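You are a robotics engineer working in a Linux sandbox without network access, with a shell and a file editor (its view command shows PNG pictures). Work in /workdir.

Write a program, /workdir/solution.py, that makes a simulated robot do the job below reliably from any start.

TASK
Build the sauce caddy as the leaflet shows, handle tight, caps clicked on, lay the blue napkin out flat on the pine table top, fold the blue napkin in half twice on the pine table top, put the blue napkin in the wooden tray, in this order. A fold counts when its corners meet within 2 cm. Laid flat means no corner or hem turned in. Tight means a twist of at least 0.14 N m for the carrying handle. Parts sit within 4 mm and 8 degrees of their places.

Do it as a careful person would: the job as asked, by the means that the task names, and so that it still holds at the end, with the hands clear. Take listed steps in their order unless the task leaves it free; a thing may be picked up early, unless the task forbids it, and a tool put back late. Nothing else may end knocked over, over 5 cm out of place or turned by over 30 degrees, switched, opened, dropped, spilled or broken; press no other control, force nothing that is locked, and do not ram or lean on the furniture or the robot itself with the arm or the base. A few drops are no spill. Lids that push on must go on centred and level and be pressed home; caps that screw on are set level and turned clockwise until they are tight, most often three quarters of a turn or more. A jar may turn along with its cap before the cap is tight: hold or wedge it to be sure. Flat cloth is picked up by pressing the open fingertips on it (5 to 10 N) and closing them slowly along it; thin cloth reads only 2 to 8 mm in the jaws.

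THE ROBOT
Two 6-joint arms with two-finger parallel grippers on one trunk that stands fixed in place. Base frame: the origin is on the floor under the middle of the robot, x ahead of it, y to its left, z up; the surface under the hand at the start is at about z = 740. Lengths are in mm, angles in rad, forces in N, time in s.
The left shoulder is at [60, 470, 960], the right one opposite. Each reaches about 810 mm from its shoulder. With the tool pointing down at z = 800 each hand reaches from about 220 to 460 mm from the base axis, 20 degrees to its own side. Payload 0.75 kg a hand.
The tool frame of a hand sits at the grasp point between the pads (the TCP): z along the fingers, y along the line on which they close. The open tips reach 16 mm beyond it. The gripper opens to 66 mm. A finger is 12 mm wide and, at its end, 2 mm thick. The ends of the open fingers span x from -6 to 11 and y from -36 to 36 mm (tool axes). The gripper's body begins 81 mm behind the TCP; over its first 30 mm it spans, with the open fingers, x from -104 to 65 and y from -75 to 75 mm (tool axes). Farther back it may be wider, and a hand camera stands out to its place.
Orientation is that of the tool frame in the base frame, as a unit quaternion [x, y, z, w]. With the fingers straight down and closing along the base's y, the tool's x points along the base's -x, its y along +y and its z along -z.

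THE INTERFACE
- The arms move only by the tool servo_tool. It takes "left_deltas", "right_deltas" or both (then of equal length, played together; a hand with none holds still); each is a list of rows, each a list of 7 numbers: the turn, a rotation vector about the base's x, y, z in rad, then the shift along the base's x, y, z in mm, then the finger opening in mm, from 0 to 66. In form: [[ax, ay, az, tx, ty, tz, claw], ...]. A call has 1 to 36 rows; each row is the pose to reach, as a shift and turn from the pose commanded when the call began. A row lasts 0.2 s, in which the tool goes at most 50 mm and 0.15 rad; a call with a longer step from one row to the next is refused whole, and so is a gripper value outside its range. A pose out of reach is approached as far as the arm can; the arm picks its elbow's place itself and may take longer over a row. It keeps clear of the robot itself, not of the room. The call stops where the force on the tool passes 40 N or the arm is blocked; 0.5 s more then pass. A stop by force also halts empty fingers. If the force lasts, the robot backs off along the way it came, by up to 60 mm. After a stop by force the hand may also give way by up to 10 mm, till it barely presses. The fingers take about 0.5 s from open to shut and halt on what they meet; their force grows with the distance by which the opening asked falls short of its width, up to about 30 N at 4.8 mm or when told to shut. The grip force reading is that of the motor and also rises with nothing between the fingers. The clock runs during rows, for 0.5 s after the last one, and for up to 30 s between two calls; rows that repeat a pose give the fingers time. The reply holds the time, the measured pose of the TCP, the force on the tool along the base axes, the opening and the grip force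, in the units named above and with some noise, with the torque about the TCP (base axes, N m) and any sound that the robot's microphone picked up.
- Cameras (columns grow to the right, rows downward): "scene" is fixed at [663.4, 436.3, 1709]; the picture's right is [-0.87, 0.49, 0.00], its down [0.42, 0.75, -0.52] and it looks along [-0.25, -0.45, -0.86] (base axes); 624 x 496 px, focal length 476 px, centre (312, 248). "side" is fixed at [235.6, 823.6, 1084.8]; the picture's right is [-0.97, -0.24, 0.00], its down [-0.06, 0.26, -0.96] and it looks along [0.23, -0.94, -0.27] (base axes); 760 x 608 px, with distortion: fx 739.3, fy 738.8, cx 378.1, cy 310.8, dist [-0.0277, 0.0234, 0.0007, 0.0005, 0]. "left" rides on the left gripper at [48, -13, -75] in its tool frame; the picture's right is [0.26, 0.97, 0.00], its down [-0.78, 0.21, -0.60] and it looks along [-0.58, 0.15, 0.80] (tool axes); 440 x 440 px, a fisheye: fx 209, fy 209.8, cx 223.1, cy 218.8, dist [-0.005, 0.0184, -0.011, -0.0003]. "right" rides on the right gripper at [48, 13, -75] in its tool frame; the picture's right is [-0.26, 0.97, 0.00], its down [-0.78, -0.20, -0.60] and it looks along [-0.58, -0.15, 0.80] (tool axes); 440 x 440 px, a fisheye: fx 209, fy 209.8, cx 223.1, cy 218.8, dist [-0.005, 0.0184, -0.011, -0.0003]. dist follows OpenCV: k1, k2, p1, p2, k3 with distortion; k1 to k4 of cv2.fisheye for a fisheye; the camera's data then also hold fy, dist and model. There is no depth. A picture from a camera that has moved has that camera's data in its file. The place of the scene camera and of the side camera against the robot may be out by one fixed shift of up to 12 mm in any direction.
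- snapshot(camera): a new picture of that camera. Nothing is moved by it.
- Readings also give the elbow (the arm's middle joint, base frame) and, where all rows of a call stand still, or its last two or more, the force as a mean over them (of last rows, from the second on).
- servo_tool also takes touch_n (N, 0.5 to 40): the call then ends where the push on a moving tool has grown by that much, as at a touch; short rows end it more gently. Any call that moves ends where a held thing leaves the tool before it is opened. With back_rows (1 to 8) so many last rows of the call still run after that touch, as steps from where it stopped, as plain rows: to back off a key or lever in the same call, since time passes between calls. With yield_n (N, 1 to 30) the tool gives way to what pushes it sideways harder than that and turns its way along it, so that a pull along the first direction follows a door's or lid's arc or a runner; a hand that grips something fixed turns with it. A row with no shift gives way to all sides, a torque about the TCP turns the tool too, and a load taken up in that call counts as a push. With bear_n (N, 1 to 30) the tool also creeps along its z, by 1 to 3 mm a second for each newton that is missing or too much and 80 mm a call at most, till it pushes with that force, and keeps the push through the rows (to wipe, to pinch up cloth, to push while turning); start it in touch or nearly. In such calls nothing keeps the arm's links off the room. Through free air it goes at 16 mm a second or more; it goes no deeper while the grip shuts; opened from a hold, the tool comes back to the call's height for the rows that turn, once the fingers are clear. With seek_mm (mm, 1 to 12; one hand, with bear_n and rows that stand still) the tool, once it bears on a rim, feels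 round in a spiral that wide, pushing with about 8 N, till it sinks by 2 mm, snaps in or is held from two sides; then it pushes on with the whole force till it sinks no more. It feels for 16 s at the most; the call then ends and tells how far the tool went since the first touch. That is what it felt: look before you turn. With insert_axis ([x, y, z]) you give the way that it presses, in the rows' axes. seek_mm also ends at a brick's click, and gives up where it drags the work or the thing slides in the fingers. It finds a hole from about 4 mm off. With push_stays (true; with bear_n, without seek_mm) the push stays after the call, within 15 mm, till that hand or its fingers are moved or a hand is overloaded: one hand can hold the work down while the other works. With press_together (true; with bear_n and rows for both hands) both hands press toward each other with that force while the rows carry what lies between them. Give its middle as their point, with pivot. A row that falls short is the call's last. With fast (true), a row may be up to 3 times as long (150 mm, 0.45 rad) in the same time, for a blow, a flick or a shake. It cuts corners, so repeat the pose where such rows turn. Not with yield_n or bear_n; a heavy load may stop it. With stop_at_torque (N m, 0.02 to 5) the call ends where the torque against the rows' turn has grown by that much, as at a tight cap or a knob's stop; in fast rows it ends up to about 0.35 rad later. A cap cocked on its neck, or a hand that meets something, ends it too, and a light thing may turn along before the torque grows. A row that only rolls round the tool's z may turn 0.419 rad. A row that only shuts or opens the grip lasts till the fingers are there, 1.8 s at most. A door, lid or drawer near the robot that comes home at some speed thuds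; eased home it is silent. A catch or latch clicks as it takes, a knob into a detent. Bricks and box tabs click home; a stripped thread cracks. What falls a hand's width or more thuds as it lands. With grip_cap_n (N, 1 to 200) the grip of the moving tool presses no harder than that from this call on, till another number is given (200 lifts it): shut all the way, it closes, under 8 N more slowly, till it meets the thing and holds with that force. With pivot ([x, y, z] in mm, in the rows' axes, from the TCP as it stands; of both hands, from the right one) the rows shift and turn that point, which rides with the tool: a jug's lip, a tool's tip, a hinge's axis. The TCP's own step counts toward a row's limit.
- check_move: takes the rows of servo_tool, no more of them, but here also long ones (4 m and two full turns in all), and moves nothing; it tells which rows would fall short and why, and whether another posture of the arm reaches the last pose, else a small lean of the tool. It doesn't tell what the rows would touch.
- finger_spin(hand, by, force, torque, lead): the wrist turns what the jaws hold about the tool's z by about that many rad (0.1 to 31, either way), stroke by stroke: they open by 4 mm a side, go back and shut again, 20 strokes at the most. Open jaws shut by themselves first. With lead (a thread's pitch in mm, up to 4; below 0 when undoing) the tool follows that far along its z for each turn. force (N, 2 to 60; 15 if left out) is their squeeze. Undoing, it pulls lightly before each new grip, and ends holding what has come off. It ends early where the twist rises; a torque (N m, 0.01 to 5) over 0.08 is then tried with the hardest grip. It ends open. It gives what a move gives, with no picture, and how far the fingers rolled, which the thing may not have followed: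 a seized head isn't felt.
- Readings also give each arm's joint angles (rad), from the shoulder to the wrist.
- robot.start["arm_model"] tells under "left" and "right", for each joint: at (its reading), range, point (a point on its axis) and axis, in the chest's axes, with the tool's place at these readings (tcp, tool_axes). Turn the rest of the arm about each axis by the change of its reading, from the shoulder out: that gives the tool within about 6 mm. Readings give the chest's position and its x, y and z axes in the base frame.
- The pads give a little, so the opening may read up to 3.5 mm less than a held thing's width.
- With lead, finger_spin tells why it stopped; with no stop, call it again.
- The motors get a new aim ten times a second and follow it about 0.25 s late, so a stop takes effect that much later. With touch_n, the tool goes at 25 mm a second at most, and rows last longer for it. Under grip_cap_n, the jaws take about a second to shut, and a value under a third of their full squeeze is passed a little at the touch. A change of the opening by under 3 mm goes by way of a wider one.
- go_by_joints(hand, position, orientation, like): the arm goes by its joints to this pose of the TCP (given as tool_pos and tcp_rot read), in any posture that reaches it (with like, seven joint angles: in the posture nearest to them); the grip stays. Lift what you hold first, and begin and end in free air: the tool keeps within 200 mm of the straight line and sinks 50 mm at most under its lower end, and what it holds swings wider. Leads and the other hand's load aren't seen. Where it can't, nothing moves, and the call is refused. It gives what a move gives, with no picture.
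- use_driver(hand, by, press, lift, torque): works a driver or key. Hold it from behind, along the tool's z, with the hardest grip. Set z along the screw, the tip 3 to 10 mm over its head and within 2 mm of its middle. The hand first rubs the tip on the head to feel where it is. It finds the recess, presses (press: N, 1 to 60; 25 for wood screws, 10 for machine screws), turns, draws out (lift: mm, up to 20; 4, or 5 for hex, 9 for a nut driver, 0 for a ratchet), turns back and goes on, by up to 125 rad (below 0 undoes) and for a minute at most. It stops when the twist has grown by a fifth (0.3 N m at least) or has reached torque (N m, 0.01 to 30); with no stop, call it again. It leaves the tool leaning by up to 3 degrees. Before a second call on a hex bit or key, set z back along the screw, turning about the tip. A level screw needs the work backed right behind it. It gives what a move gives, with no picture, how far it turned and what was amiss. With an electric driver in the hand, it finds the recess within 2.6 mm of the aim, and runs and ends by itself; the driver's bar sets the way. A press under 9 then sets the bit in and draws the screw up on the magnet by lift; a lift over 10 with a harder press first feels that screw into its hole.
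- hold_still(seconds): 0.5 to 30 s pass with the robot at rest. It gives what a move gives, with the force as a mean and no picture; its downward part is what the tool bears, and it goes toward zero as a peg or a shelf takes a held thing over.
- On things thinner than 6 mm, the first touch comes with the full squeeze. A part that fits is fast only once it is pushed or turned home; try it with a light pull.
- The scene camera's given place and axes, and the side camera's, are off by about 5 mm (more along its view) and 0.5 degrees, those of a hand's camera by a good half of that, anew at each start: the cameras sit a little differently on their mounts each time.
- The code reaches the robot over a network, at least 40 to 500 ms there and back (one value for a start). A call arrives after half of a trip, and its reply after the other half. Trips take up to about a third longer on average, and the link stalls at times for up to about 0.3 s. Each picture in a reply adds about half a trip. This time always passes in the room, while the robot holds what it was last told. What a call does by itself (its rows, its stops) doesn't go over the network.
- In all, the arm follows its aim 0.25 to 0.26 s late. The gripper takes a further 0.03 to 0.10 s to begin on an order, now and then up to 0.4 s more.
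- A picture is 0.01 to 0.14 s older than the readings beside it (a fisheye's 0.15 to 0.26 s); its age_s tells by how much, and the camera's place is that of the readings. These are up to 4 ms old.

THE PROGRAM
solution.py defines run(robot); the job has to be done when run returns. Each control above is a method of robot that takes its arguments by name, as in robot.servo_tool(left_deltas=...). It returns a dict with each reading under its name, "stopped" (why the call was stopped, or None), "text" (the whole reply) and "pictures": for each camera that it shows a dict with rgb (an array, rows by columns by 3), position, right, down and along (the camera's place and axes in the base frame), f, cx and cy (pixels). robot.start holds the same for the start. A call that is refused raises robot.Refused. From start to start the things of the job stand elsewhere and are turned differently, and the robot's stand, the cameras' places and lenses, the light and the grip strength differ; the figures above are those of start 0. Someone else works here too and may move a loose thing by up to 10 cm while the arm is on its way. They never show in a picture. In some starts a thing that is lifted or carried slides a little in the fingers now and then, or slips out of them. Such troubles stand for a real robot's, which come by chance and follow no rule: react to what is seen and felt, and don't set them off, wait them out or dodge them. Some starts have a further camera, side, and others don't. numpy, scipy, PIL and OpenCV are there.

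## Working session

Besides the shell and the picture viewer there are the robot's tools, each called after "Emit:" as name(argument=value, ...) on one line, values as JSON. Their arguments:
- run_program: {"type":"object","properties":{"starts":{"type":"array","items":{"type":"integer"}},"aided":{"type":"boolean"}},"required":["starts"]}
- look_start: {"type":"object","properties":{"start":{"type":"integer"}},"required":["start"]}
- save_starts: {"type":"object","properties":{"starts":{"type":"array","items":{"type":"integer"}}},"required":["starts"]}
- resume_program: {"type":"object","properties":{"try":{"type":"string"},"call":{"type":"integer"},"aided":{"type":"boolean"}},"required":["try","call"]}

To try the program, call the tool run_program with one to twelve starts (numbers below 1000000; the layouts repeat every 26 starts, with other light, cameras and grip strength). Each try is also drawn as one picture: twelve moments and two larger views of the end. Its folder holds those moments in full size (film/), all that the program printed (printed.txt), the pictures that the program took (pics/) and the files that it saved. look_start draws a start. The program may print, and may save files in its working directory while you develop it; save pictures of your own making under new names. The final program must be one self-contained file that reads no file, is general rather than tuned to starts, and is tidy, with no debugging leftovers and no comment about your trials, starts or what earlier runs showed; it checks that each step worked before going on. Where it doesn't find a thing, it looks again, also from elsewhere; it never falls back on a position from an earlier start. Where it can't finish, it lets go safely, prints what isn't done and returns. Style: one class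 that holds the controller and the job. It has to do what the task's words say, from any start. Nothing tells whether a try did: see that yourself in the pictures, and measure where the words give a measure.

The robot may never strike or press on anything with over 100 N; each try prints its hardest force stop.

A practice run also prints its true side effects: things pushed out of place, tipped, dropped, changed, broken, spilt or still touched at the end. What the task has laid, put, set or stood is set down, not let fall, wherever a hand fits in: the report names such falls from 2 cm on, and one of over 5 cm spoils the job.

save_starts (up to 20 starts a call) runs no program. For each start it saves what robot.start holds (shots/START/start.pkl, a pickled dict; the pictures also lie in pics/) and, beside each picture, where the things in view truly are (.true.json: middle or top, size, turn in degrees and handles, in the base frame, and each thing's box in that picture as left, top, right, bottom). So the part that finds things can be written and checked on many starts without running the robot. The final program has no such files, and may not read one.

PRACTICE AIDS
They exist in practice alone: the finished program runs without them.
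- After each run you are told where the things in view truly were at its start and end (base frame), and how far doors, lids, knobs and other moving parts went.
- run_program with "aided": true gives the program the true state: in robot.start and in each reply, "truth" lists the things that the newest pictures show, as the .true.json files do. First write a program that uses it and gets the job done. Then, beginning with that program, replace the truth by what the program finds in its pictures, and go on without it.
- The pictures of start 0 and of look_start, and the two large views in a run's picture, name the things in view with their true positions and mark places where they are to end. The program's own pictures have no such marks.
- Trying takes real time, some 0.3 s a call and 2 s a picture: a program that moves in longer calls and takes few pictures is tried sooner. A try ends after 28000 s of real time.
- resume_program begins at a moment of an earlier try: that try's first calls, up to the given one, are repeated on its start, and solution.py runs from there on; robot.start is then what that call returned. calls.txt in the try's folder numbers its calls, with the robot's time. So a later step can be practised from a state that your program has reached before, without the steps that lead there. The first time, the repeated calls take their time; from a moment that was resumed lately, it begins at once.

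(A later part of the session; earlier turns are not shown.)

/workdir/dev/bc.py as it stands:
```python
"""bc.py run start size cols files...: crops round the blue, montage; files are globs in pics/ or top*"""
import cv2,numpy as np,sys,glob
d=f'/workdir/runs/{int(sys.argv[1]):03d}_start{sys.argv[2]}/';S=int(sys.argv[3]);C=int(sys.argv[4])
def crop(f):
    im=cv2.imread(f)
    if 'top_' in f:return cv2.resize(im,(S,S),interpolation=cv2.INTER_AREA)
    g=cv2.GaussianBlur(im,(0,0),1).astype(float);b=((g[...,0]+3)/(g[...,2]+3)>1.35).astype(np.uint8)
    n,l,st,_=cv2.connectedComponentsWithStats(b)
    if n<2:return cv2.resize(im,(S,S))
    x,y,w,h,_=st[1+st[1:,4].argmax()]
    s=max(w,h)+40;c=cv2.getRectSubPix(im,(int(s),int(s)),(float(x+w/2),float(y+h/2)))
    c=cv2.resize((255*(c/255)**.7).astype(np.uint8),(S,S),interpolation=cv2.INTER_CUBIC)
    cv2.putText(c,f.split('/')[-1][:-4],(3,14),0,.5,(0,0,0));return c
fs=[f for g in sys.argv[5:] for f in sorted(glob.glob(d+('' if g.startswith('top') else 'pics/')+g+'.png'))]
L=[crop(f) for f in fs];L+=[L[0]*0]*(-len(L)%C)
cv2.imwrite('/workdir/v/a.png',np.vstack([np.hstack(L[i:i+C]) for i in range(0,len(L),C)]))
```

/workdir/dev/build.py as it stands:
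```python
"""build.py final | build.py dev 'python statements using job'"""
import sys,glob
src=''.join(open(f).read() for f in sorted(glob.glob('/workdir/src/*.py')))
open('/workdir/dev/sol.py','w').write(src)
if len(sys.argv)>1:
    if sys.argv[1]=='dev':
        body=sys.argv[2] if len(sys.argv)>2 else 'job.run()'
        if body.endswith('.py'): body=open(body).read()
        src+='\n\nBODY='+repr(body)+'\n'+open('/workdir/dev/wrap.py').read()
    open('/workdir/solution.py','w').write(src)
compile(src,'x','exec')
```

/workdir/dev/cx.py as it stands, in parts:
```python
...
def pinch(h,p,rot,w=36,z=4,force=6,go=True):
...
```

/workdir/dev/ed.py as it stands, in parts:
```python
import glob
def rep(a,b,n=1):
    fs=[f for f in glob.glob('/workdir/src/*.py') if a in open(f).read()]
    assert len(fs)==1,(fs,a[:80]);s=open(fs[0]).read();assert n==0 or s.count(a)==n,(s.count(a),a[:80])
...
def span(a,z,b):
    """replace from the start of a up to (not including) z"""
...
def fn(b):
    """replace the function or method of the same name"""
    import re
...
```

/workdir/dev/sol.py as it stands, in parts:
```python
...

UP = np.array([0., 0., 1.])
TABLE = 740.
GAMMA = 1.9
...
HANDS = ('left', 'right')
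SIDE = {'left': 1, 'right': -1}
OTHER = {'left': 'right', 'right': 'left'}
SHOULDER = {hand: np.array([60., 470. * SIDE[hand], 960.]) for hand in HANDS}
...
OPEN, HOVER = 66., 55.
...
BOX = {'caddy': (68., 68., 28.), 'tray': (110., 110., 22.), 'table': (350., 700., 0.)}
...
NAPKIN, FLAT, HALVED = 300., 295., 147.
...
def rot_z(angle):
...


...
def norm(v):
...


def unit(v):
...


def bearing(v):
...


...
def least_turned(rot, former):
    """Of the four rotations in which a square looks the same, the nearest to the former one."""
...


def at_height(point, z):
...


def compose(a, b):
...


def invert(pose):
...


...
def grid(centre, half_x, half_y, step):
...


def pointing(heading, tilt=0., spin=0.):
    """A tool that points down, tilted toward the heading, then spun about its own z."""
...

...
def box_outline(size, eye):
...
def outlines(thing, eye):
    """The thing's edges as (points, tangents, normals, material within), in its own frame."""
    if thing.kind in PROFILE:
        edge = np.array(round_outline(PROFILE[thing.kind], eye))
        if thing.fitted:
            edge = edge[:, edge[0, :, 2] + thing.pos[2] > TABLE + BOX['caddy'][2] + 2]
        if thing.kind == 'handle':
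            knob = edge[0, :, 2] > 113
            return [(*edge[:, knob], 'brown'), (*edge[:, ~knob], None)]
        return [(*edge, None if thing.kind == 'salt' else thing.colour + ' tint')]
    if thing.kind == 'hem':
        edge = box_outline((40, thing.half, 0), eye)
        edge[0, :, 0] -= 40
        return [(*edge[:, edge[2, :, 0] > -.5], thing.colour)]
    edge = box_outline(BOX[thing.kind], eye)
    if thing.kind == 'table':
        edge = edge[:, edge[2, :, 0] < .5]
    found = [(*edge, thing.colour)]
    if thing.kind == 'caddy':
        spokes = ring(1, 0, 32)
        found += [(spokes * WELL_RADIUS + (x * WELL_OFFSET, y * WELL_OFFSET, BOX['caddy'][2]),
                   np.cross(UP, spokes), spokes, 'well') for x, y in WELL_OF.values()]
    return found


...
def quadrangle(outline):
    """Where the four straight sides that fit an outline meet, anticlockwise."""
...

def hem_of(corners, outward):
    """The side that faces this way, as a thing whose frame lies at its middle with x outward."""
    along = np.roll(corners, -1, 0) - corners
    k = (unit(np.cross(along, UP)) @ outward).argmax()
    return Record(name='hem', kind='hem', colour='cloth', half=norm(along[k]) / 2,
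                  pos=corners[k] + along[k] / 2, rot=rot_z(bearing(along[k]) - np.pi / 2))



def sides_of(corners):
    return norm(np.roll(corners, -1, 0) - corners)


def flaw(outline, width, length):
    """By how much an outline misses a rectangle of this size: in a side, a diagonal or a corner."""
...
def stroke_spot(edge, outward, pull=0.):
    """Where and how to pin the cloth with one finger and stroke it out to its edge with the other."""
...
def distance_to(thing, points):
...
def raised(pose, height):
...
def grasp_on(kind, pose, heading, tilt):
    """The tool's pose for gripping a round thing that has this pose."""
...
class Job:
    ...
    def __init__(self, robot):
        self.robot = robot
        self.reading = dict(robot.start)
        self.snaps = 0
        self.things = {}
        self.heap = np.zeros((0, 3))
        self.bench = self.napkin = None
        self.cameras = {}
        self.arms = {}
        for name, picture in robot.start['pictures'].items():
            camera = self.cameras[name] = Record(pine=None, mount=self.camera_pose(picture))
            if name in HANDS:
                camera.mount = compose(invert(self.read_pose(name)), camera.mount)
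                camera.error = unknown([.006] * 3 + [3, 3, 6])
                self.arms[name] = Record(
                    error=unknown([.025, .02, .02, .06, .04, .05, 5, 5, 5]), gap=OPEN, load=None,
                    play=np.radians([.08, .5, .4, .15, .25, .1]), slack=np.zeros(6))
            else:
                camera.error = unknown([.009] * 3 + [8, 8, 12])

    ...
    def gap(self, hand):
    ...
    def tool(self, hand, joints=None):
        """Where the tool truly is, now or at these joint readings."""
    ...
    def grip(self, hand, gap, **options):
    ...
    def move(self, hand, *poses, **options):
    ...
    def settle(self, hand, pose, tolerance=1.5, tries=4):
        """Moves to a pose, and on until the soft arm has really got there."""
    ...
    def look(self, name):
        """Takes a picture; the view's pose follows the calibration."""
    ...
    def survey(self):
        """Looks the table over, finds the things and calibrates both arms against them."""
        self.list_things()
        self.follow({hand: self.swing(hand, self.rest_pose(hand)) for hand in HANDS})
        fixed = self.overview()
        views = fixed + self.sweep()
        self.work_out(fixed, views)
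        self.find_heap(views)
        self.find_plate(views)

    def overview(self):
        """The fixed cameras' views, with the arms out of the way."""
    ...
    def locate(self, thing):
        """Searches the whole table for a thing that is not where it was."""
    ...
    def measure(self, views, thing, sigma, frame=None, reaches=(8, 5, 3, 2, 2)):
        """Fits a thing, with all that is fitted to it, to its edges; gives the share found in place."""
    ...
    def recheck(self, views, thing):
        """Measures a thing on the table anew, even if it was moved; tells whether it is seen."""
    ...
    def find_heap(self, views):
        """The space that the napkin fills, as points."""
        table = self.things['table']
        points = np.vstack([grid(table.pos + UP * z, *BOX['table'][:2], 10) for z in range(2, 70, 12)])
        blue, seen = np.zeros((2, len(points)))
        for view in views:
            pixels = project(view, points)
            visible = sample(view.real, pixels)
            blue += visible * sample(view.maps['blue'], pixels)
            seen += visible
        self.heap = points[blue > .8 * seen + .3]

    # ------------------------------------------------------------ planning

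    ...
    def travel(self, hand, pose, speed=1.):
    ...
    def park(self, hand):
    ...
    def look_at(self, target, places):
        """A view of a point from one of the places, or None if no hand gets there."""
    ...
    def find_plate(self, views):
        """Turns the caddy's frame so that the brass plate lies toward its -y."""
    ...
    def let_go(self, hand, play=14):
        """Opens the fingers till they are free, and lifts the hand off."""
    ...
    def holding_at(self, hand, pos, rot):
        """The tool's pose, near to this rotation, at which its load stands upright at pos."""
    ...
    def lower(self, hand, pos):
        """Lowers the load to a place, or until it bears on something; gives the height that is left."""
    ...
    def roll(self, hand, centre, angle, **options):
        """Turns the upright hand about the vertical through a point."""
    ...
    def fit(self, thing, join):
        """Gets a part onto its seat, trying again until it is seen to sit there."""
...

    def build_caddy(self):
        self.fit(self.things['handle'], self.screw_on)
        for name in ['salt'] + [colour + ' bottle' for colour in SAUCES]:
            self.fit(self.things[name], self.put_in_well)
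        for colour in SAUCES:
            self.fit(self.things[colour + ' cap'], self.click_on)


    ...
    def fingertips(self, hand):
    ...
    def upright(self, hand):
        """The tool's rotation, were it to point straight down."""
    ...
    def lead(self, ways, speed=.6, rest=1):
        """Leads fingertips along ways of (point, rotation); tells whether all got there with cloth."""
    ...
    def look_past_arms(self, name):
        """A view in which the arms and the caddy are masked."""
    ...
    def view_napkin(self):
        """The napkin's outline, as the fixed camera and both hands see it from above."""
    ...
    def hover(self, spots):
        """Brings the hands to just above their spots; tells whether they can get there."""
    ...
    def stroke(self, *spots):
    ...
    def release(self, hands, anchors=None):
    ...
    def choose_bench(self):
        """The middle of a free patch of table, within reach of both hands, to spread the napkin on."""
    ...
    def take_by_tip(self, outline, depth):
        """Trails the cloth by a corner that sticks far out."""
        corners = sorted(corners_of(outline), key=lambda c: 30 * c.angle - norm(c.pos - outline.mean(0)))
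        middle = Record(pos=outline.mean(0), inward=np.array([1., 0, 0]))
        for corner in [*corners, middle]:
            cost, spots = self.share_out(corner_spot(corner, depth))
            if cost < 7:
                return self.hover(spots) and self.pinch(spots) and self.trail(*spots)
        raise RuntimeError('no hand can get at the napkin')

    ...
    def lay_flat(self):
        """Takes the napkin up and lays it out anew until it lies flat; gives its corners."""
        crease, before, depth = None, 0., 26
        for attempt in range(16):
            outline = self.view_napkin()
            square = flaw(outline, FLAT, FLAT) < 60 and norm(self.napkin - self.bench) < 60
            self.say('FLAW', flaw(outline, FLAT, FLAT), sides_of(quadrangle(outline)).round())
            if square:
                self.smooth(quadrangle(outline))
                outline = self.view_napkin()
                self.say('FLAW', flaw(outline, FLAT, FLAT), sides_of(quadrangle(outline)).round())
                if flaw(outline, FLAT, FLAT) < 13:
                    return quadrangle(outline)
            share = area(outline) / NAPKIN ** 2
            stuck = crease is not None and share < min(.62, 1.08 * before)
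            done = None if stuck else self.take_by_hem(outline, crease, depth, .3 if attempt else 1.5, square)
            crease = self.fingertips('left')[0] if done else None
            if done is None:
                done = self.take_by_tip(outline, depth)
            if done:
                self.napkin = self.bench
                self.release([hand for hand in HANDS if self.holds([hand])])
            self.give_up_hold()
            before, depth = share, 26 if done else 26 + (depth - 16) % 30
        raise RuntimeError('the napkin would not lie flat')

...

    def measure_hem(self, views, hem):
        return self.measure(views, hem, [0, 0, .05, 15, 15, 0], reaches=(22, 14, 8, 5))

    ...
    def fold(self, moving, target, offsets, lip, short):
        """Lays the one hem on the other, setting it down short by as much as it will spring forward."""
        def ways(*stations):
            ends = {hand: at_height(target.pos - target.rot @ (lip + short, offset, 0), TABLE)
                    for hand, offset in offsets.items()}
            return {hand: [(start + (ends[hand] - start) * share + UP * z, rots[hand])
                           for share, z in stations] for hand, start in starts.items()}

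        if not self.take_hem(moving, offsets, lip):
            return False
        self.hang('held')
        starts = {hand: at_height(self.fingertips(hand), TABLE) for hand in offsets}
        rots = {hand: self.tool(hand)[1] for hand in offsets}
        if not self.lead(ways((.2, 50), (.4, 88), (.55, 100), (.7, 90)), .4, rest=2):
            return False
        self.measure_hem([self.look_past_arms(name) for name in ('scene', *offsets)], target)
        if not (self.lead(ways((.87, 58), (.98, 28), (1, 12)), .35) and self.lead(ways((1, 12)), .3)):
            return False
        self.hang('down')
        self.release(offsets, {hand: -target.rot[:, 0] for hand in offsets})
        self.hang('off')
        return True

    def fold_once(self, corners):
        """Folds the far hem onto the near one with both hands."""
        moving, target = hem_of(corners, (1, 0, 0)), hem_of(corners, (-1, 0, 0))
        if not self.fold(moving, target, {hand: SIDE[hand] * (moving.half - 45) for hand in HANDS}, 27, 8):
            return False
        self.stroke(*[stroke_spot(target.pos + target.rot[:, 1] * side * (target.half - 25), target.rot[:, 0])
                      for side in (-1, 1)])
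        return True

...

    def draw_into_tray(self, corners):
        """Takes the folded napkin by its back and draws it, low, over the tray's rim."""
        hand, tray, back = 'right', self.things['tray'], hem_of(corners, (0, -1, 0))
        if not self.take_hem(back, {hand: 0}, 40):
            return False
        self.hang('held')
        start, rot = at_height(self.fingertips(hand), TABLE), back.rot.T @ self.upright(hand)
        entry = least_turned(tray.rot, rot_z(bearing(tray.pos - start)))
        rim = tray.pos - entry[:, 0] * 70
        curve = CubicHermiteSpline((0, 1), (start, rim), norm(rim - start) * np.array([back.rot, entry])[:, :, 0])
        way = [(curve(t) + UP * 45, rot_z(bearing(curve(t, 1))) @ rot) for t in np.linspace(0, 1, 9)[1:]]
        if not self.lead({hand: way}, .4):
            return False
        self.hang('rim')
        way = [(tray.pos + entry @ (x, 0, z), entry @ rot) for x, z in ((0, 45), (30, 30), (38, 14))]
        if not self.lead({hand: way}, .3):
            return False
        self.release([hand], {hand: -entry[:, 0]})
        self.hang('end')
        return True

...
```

View /workdir/v/a.png

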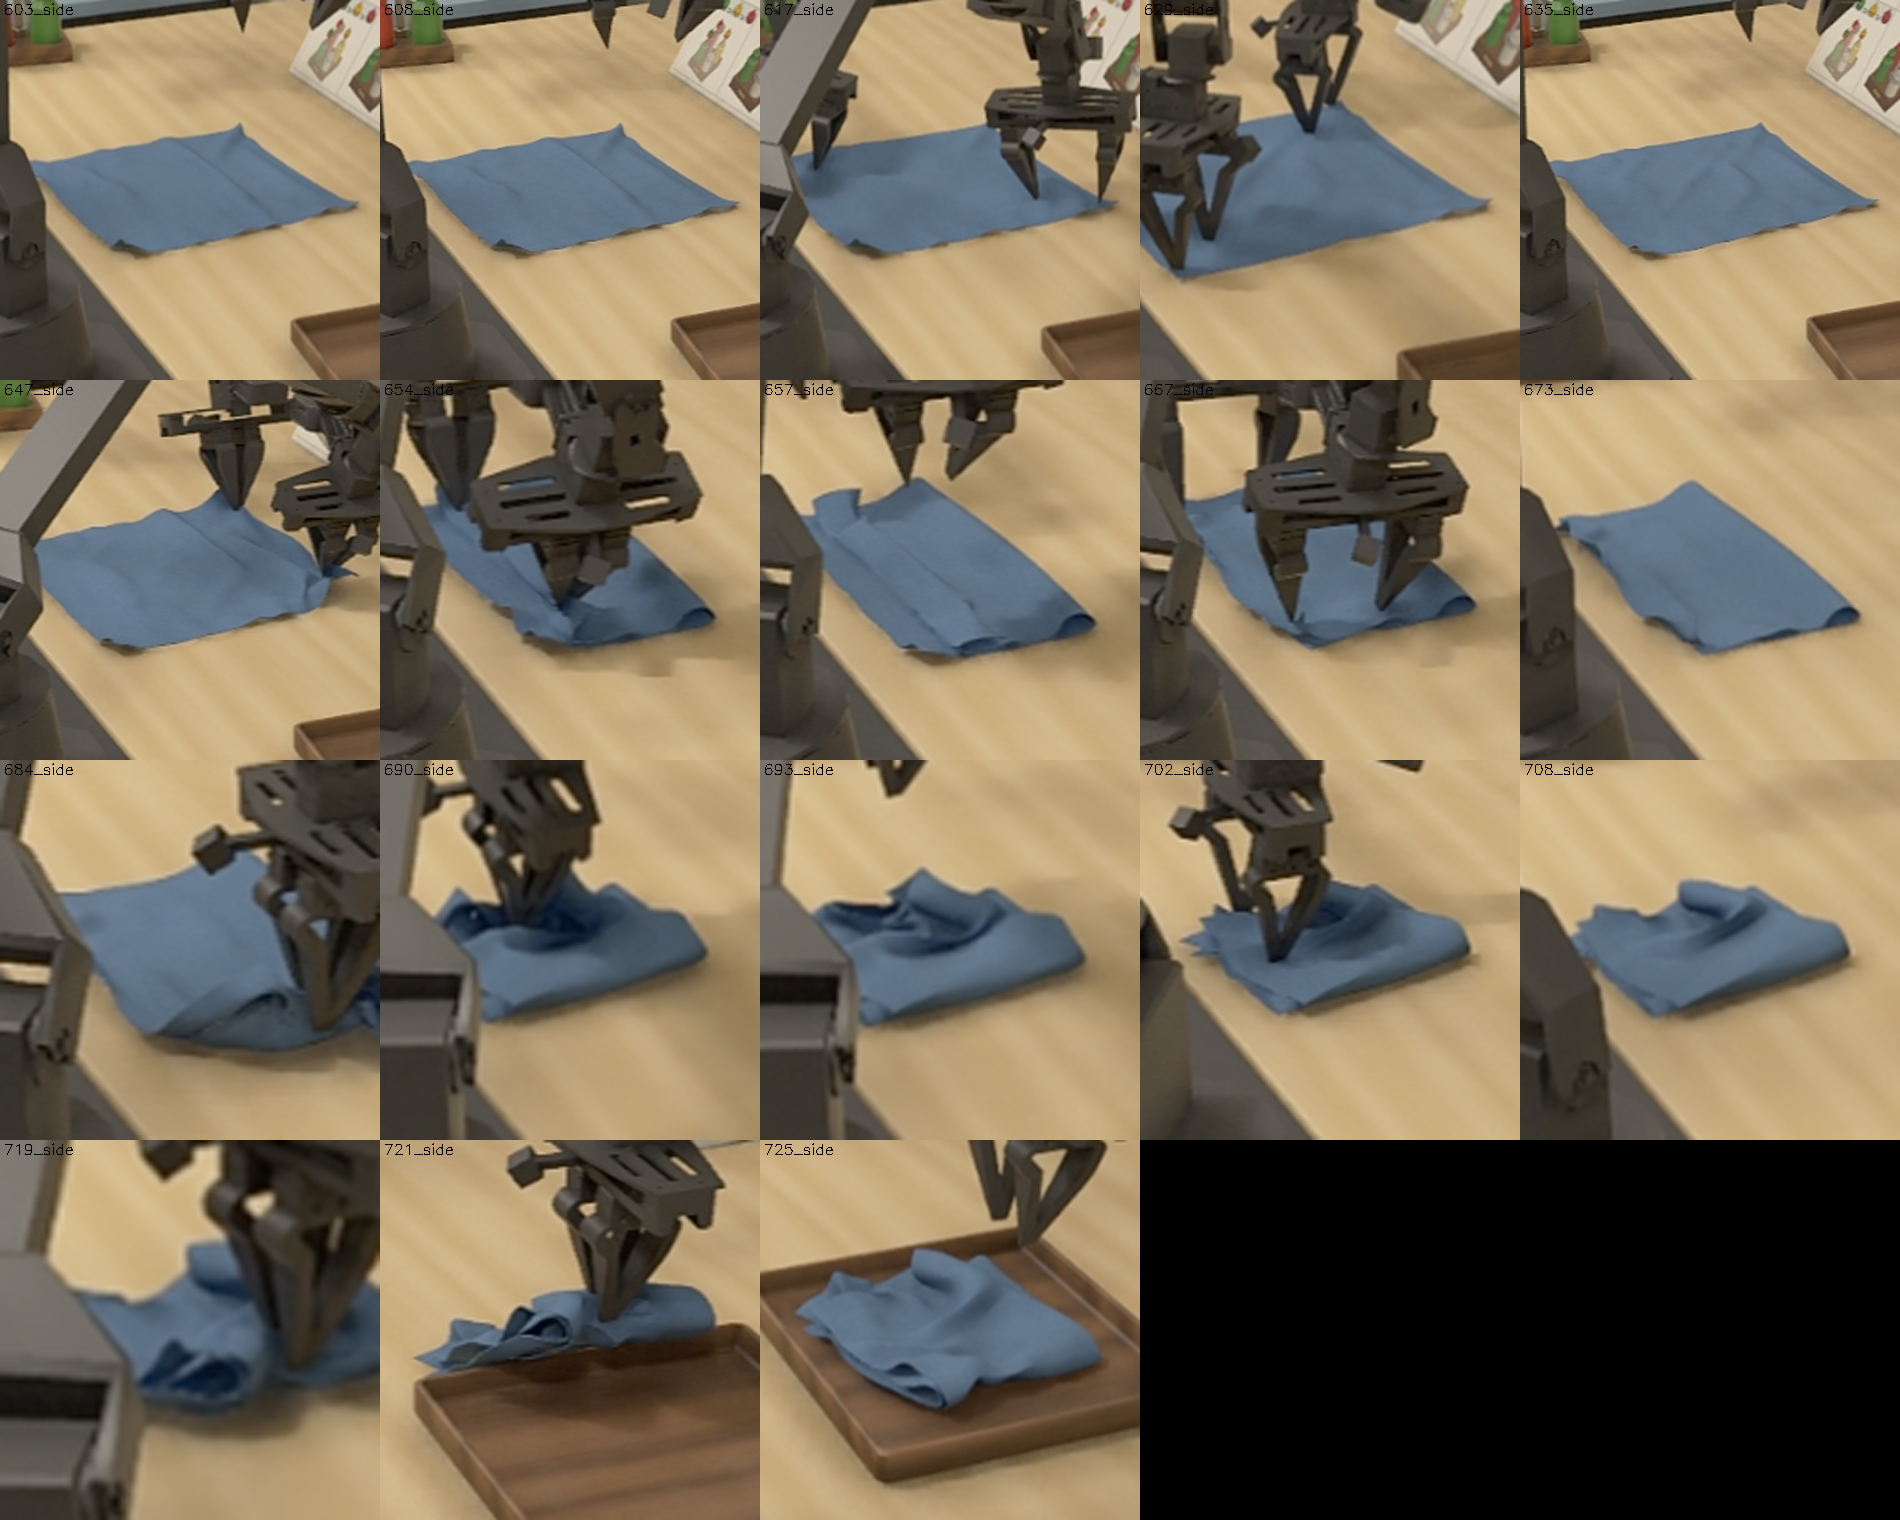

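```bash
cd /workdir/dev; python3 - <<'E'
from ed import *
fn('''
    def unroll(self, hem):
        """Strokes the strip that the fingers left turned back out to the hem, and into its corners."""
        offsets = (-hem.half + 35, hem.half - 35)
        turns = [[stroke_spot(hem.pos + hem.rot @ (-24, offset, 0), hem.rot[:, 0]) for offset in offsets],
                 [stroke_spot(hem.pos + hem.rot @ (-6, side * hem.half, 0), hem.rot @ unit(np.array([1., side, 0])))
                  for side in (-1, 1)]]
        for spots in turns:
            for together in [spots] if hem.half > 110 else zip(spots):
                self.stroke(*together)
''') if 0 else None
span("    def fold_once(self","    def draw_into_tray",'''    def unroll(self, hem):
        """Strokes the strip that the fingers left turned back out to the hem, and into its corners."""
        straight = [stroke_spot(hem.pos + hem.rot @ (-24, side * (hem.half - 35), 0), hem.rot[:, 0])
                    for side in (-1, 1)]
        slanted = [stroke_spot(hem.pos + hem.rot @ (-6, side * hem.half, 0), hem.rot @ rot_z(side * .8)[:, 0])
                   for side in (-1, 1)]
        for spots in (straight, slanted) if hem.half > 110 else zip(straight + slanted[1:]):
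            self.stroke(*spots)

    def fold_once(self, corners):
        """Folds the far hem onto the near one with both hands."""
        moving, target = hem_of(corners, (1, 0, 0)), hem_of(corners, (-1, 0, 0))
        return self.fold(moving, target, {hand: SIDE[hand] * (moving.half - 40) for hand in HANDS}, 26, 16)

    def fold_again(self, corners):
        """Folds the right end onto the left one with the hand that reaches both better."""
        hand = 'right' if corners[:, 1].mean() < 60 else 'left'
        return self.fold(hem_of(corners, (0, -1, 0)), hem_of(corners, (0, 1, 0)), {hand: -15}, 34, 7)

''')
rep("        self.hang('off')\n","        self.hang('off')\n        self.unroll(target)\n")
E
cat > t.py <<'E'
#resume 048_start23 568
def V(w,l):
    o=job.view_napkin();Q=quadrangle(o);job.say('FLAW',flaw(o,w,l),sides_of(Q).round(),Q[:,:2].round().tolist());job.look('side');return Q
job.fold_once(V(FLAT,FLAT))
job.fold_again(V(HALVED,FLAT))
V(HALVED,HALVED)
E
python3 build.py dev t.py; cd ..; W=170 dev/cl 44 23 | grep HANG | sed -E 's/ span [^g]*/ /'
```

```text
(no output)
```

Emit:
resume_program(try="048_start23", call=568, aided=true)

```text
start 23: the program ran to its end; ended at 1435 s after 108 calls; force stops 0; side effects: none; picture: runs/049_start23/film.png
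truly, at the start (base frame, mm): sauce caddy middle [380.0, 206.0, 760.0], turned 80.0 degrees; red squeeze bottle middle [603.0, 260.0, 787.0], turned 83.0 degrees; yellow squeeze bottle middle [603.0, 471.0, 787.0], turned 20.0 degrees; green squeeze bottle middle [639.0, 47.0, 787.0], turned 168.0 degrees; salt shaker middle [583.0, -181.0, 778.0], turned 166.0 degrees; carrying handle middle [558.0, -63.0, 811.0], turned -144.0 degrees; red nozzle cap middle [514.0, 250.0, 756.0], turned -19.0 degrees; yellow nozzle cap middle [522.0, 185.0, 756.0], turned -25.0 degrees; green nozzle cap middle [573.0, 374.0, 756.0], turned 77.0 degrees; blue napkin middle [449.0, 5.0, 765.0], its own corners [[428.0, 31.0, 743.0], [430.0, -77.0, 743.0], [414.0, -26.0, 785.0], [458.0, 117.0, 741.0]], 20% lying open; pine table top top [590.0, 0.0, 740.0], turned 90.0 degrees; tray top [450.0, -473.0, 745.0], turned 173.0 degrees
truly, at the end (base frame, mm): sauce caddy middle [398.0, 600.0, 760.0], turned 81.0 degrees; red squeeze bottle middle [357.0, 571.0, 795.0], turned 133.0 degrees; yellow squeeze bottle middle [367.0, 641.0, 795.0], turned -34.0 degrees; green squeeze bottle middle [427.0, 560.0, 795.0], turned -74.0 degrees; salt shaker middle [438.0, 631.0, 786.0], turned 70.0 degrees; carrying handle middle [398.0, 600.0, 839.0], turned -108.0 degrees; red nozzle cap middle [357.0, 571.0, 848.0], turned -24.0 degrees; yellow nozzle cap middle [367.0, 641.0, 848.0], turned -31.0 degrees; green nozzle cap middle [427.0, 560.0, 848.0], turned -148.0 degrees; blue napkin middle [376.0, 62.0, 744.0], its own corners [[312.0, 115.0, 743.0], [320.0, 141.0, 741.0], [303.0, 125.0, 742.0], [301.0, 130.0, 741.0]], 25% lying open; pine table top top [590.0, 0.0, 740.0], turned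 90.0 degrees; tray top [450.0, -473.0, 745.0], turned 173.0 degrees; wooden tray middle [450.0, -473.0, 751.0], turned 173.0 degrees
```

```bash
cd /workdir; W=200 dev/cl 49 23 | grep -v -E "area|hover|pinch"| sed -E 's/ span [^g]*/ /'; python3 dev/bc.py 49 23 250 5 '*side'
```

```text
572 t1226 NAP view [[280,-141,752],[565,-131,748],[562,159,746],[269,150,744]] 0.96 753.0
572 t1226 FLAW 12.755937633573353 [284 283 289 282] [[557,-129],[558,155],[275,144],[275,-146]]
573 t1226 > fold (hem,hem,{left:102.10,right:-102.10},26,16)
577 t1232 measure hem [560.1 13.3 742] d [2.6 0.3 0] share 0.47 
586 t1248 HANG held [[285,-138,752],[556,-122,742],[541,146,768],[278,154,743]] tips [536 114 752] [534 -89 752] g 2.2 1.6
590 t1252 measure hem [278.7 6.3 742] d [3.3 7.4 -0] share 0.69 
593 t1258 HANG down [[282,-138,751],[341,-129,743],[327,139,768],[280,155,744]] tips [320 109 752] [320 -96 752] g 2.2 1.6
596 t1264 HANG off [[281,-136,751],[289,-134,759],[282,144,744],[280,156,741]] tips [311 112 851] [308 -97 854] g 30.1 29.6
605 t1288 HANG stroked [[293,-136,748],[297,-136,750],[293,145,742],[292,156,741]] tips [346 114 744] [344 -102 748] g 65.9 65.9
616 t1310 HANG stroked [[292,-128,747],[298,-128,752],[296,137,746],[295,147,741]] tips [315 123 744] [312 -112 745] g 65.8 65.8
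617 t1313 = fold True
621 t1319 NAP view [[293,-132,748],[299,-132,752],[295,142,744],[294,151,741]] 0.5 755.0
621 t1319 FLAW 15.18686053630347 [294 145 280 142] [[437,-142],[444,151],[299,147],[295,-133]]
622 t1319 > fold (hem,hem,{right:-15},34,7)
626 t1332 measure hem [362.3 -139 742] d [-4.1 -1.5 0] share 0.50 
633 t1344 HANG held [[304,-97,776],[321,-94,789],[296,144,743],[295,152,741]] tips [285 599 1049] [347 -109 753] g 65.8 2.1
636 t1348 measure hem [368.4 149.8 742] d [-3 0.8 -0] share 0.88 
639 t1354 HANG down [[312,113,758],[325,117,787],[297,147,742],[295,154,741]] tips [285 599 1049] [353 109 754] g 65.8 2.1
642 t1359 HANG off [[309,119,747],[316,164,741],[297,147,742],[295,154,741]] tips [285 599 1049] [356 124 848] g 65.8 29.8
651 t1385 HANG stroked [[310,110,746],[318,156,741],[300,139,742],[298,146,741]] tips [406 85 745] [286 -592 1069] g 65.8 29.8
661 t1404 HANG stroked [[309,112,744],[313,145,741],[296,128,742],[294,134,741]] tips [332 82 745] [286 -592 1070] g 66.0 29.8
670 t1426 HANG stroked [[315,117,745],[321,141,743],[304,124,742],[301,130,741]] tips [327 115 745] [285 -592 1070] g 66.0 29.8
671 t1428 = fold True
675 t1433 NAP view [[312,115,743],[320,141,741],[303,125,742],[301,130,741]] 0.25 769.0
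675 t1433 FLAW 17.242072707195263 [130 147 142 148] [[453,-4],[452,126],[305,135],[305,-7]]
676 t1433 END real 348 cpu 6
```

View /workdir/v/a.png

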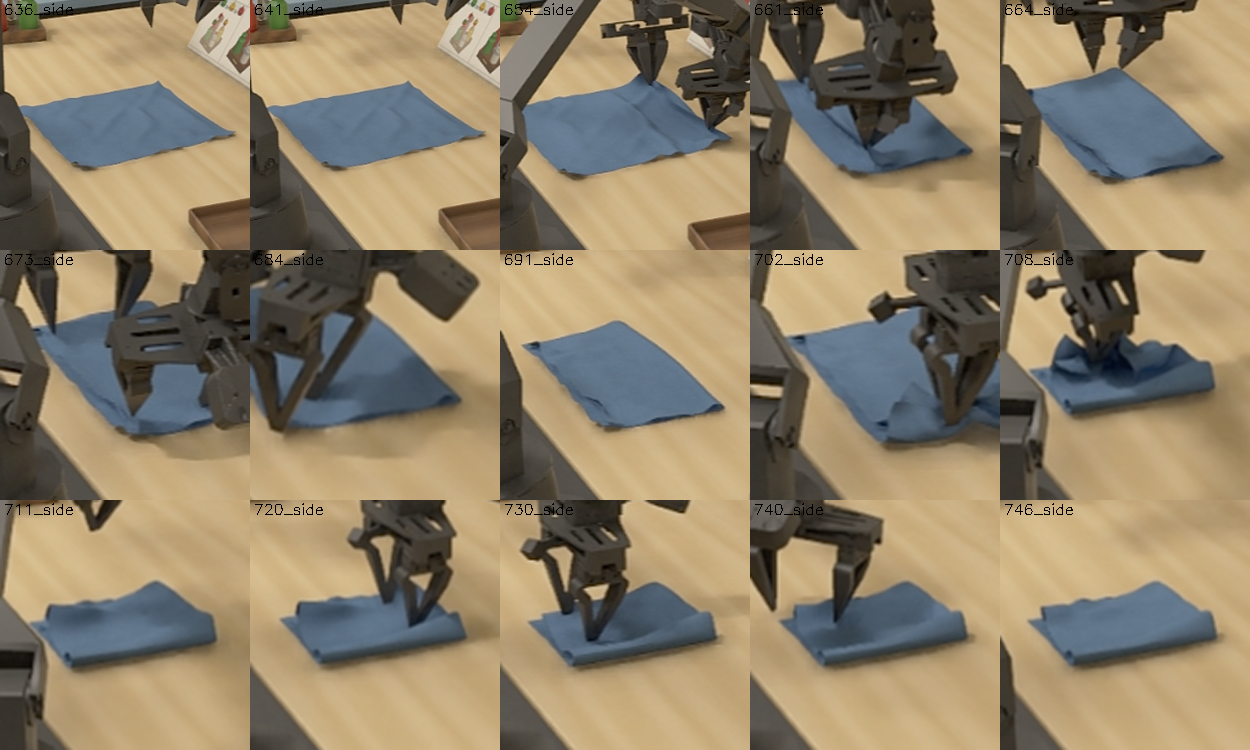

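```bash
cd /workdir/dev; sed -n 228,240p ../src/20*; python3 - <<'E'
from ed import *
span("    if thing.kind == 'hem':","    edge = box_outline(BOX",'''    if thing.kind == 'corner':
        hem, flank = np.array([1., 0, 0]), np.array([0., thing.side, 0])
        return [(np.outer(np.linspace(-12, -length, 20), along), np.tile(along, (20, 1)),
                 np.tile(outward, (20, 1)), thing.colour)
                for along, outward, length in ((flank, hem, 90), (hem, flank, 70))]
''')
span("def hem_of(","def sides_of",'''def corner_of(corners, hem, flank):
    """The corner between the sides that face these two ways; its frame's x points out over the hem."""
    facings = unit(np.cross(np.roll(corners, -1, 0) - corners, UP))
    k = (facings @ hem).argmax()
    side = int(np.cross(hem, flank)[2])
    return Record(name='corner', kind='corner', colour='cloth', side=side,
                  pos=corners[(k + (side > 0)) % 4], rot=rot_z(bearing(facings[k])))


def inside(corner, from_hem, from_flank):
    return at_height(corner.pos - corner.rot @ (from_hem, corner.side * from_flank, 0), TABLE)


''')
fn('''
def hem_spot(corner, lip, offset):
    """Where and how to pin the cloth with one finger and sweep a lip of the hem up against it."""
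    width = lip + 12
    return Record(pos=inside(corner, lip - width / 2, offset), along=corner.rot[:, 1], width=width,
                  strict=9, anchor=-corner.rot[:, 0], dip=.03)
''')
rep("UP = np.array([0., 0., 1.])\n","FAR, LEFT, UP = np.eye(3)\n")
span("    def measure_hem(self",None,'''    def measure_corner(self, views, corner):
        return self.measure(views, corner, [0, 0, .04, 15, 15, 0], reaches=(22, 14, 8, 5))

    def take_hem(self, corners, lip, offset):
        """Pinches up a lip of the hem, with each hand at an offset from its corner."""
        spots = {hand: hem_spot(corner, lip, offset) for hand, corner in corners.items()}
        if not self.hover(spots):
            return False
        for hand, corner in corners.items():
            if self.measure_corner([self.look_past_arms(hand)], corner) < .1:
                return False
            spots[hand].pos = hem_spot(corner, lip, offset).pos
        return self.pinch(spots)

    def fold(self, corners, toward, flanks, lip, offset, short):
        """Lays one hem on the other, setting it down short by as much as it will then roll out."""
        def ways(*stations):
            return {hand: [(start + (inside(targets[hand], lip + short, offset) - start) * share + UP * z,
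                            rots[hand]) for share, z in stations] for hand, start in starts.items()}

        targets = {hand: corner_of(corners, toward, flank) for hand, flank in flanks.items()}
        if not self.take_hem({hand: corner_of(corners, -toward, flank) for hand, flank in flanks.items()},
                             lip, offset):
            return False
        self.hang('held')
        starts = {hand: at_height(self.fingertips(hand), TABLE) for hand in flanks}
        rots = {hand: self.tool(hand)[1] for hand in flanks}
        if not self.lead(ways((.2, 50), (.4, 88), (.55, 100), (.7, 90)), .4, rest=2):
            return False
        views = [self.look_past_arms(name) for name in ('scene', *flanks)]
        for target in targets.values():
            self.measure_corner(views, target)
        if not (self.lead(ways((.87, 58), (.98, 28), (1, 12)), .35) and self.lead(ways((1, 12)), .3)):
            return False
        self.hang('down')
        self.release(flanks, {hand: -target.rot[:, 0] for hand, target in targets.items()})
        self.hang('off')
        for offset in (35,) if len(flanks) == 2 else (110, 35):
            self.stroke(*[stroke_spot(inside(target, 24, offset), target.rot[:, 0])
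                          for target in targets.values()])
        self.stroke(*[stroke_spot(inside(target, 8, 0), target.rot @ rot_z(target.side * .8)[:, 0])
                      for target in targets.values()])
        self.napkin = corners.mean(0) + toward * NAPKIN / 4
        return True

    def draw_into_tray(self, corners):
        """Takes the folded napkin by its back and draws it, low, over the tray's rim."""
        hand, tray, back = 'right', self.things['tray'], corner_of(corners, -LEFT, -FAR)
        self.find_tray()
        if not self.take_hem({hand: back}, 40, HALVED / 2):
            return False
        self.hang('held')
        start, rot = at_height(self.fingertips(hand), TABLE), back.rot.T @ self.upright(hand)
        entry = least_turned(tray.rot, rot_z(bearing(tray.pos - start)))
        rim = tray.pos - entry[:, 0] * 70
        curve = CubicHermiteSpline((0, 1), (start, rim), norm(rim - start) * np.array([back.rot, entry]) @ FAR)
        way = [(curve(t) + UP * 45, rot_z(bearing(curve(t, 1))) @ rot) for t in np.linspace(0, 1, 9)[1:]]
        if not self.lead({hand: way}, .4):
            return False
        self.hang('rim')
        way = [(tray.pos + entry @ (x, 0, z), entry @ rot) for x, z in ((0, 45), (26, 30), (32, 14))]
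        if not self.lead({hand: way}, .3):
            return False
        self.release([hand], {hand: -entry[:, 0]})
        self.hang('laid')
        self.stroke(stroke_spot(tray.pos + entry @ (-16, back.side * 20, 0), -entry[:, 0]))
        self.napkin = tray.pos
        return True

    def find_tray(self):
        """Measures the tray anew; gives the views of it."""
        tray = self.things['tray']
        for _ in range(3):
            if tray.pos is None:
                self.locate(tray)
            close = self.look_at(tray.pos, grid(tray.pos + UP * 270, 120, 120, 60))
            views = [self.look_past_arms('scene')] + [close] * bool(close)
            if self.recheck(views, tray):
                return views
            tray.pos = None
        raise RuntimeError('the tray is not to be found')

    def folded(self, length):
        """The napkin's corners if it lies neatly folded to this length, else None."""
        outline = self.view_napkin()
        self.say('FLAW', flaw(outline, HALVED, length), sides_of(quadrangle(outline)).round())
        return quadrangle(outline) if flaw(outline, HALVED, length) < 45 else None

    def fold_twice(self, corners):
        """Folds the far hem onto the near one, then the right end onto the left; gives the corners."""
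        if not self.fold(corners, -FAR, {'left': LEFT, 'right': -LEFT}, 26, 40, 14):
            return None
        corners = self.folded(FLAT)
        hand = 'right' if self.napkin[1] < 60 else 'left'
        if corners is None or not self.fold(corners, LEFT, {hand: -FAR}, 32, 50, 12):
            return None
        return self.folded(HALVED)
''')
rep('''    def build_caddy(self):
        self.fit(self.things['handle'], self.screw_on)
''','''    def make_room(self):
        """Carries the empty caddy by its handle to where it is out of the napkin's way."""
        caddy, handle, table = (self.things[name] for name in ('caddy', 'handle', 'table'))
        hand, arm = 'left', self.arms['left']
        for _ in range(3):
            spots = grid(table.pos, BOX['table'][0] - 100, BOX['table'][1] - 110, 10)
            room = np.min([distance_to(other, spots + UP * 10) for other in self.things.values()
                           if other.pos is not None and other.kind not in ('caddy', 'handle', 'table')], 0)
            wish = (380, self.bench[1] + 480, TABLE)
            pos = spots[(norm((spots - wish) * (.5, 1, 0)) + 3 * np.maximum(135 - room, 0)).argmin()]
            if caddy.pos[1] > pos[1] - 70:
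                return
            heading = bearing(caddy.pos + pos - 2 * SHOULDER[hand])
            self.park(OTHER[hand])
            arm.gap = 55.
            self.travel(hand, raised(grasp_on('handle', (handle.pos, np.eye(3)), heading, 0), HOVER))
            self.recheck([self.look(hand)], caddy)
            for height in (40, 0):
                self.settle(hand, raised(grasp_on('handle', (handle.pos, np.eye(3)), heading, 0), height), 2.)
            self.grip(hand, 0.)
            if self.gap(hand) > 20:
                arm.load, arm.hold = caddy, compose(invert(self.tool(hand)), (caddy.pos, caddy.rot))
                self.move(hand, raised(self.tool(hand), 35), speed=.4)
                self.travel(hand, self.holding_at(hand, pos + UP * 35, pointing(heading)), speed=.6)
                self.settle(hand, self.holding_at(hand, pos + UP * 10, pointing(heading)), 3.)
                self.lower(hand, pos)
            self.let_go(hand, 20)
            caddy.pos, caddy.rot = at_height(caddy.pos, TABLE), rot_z(bearing(caddy.rot[:, 0]))
            if not self.recheck([self.look(hand)], caddy):
                self.locate(caddy)

    def build_caddy(self):
        self.fit(self.things['handle'], self.screw_on)
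        self.make_room()
''')
rep("        self.find_plate(views)\n","        self.find_plate(views)\n        self.bench = self.choose_bench()\n")
rep("        self.heap = points[blue > .8 * seen + .3]\n","        self.heap = points[blue > .8 * seen + .3]\n        self.napkin = self.heap.mean(0) if len(self.heap) else table.pos\n")
rep("        crease, before, depth = None, 0., 26\n","        self.heap = np.zeros((0, 3))\n        crease, before, depth = None, 0., 26\n")
rep("middle = Record(pos=outline.mean(0), inward=np.array([1., 0, 0]))","middle = Record(pos=outline.mean(0), inward=FAR)")
E
cat > t.py <<'E'
job.survey();job.say('BENCH',job.bench);job.build_caddy();job.say('BUILT')
for h in HANDS:job.park(h)
Q=job.lay_flat();job.say('FLAT')
Q=job.fold_twice(Q);job.say('FOLDED')
job.draw_into_tray(Q);job.find_tray();job.hang('end')
E
echo > cx.py; python3 build.py dev t.py
```

```text
def box_outline(size, eye):
    parts = []
    for k in range(4):
        normal, tangent, _ = rot_z(k * np.pi / 2).T
        reach, half = size[k % 2], size[1 - k % 2]
        along = np.linspace(-.92, .92, int(20 + half / 8))[:, None] * half
        points = normal * reach + along * tangent + UP * (0 if eye @ normal > reach else size[2])
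        parts.append([points, np.tile(tangent, along.shape), np.tile(normal, along.shape)])
    return np.concatenate(parts, 1)
```

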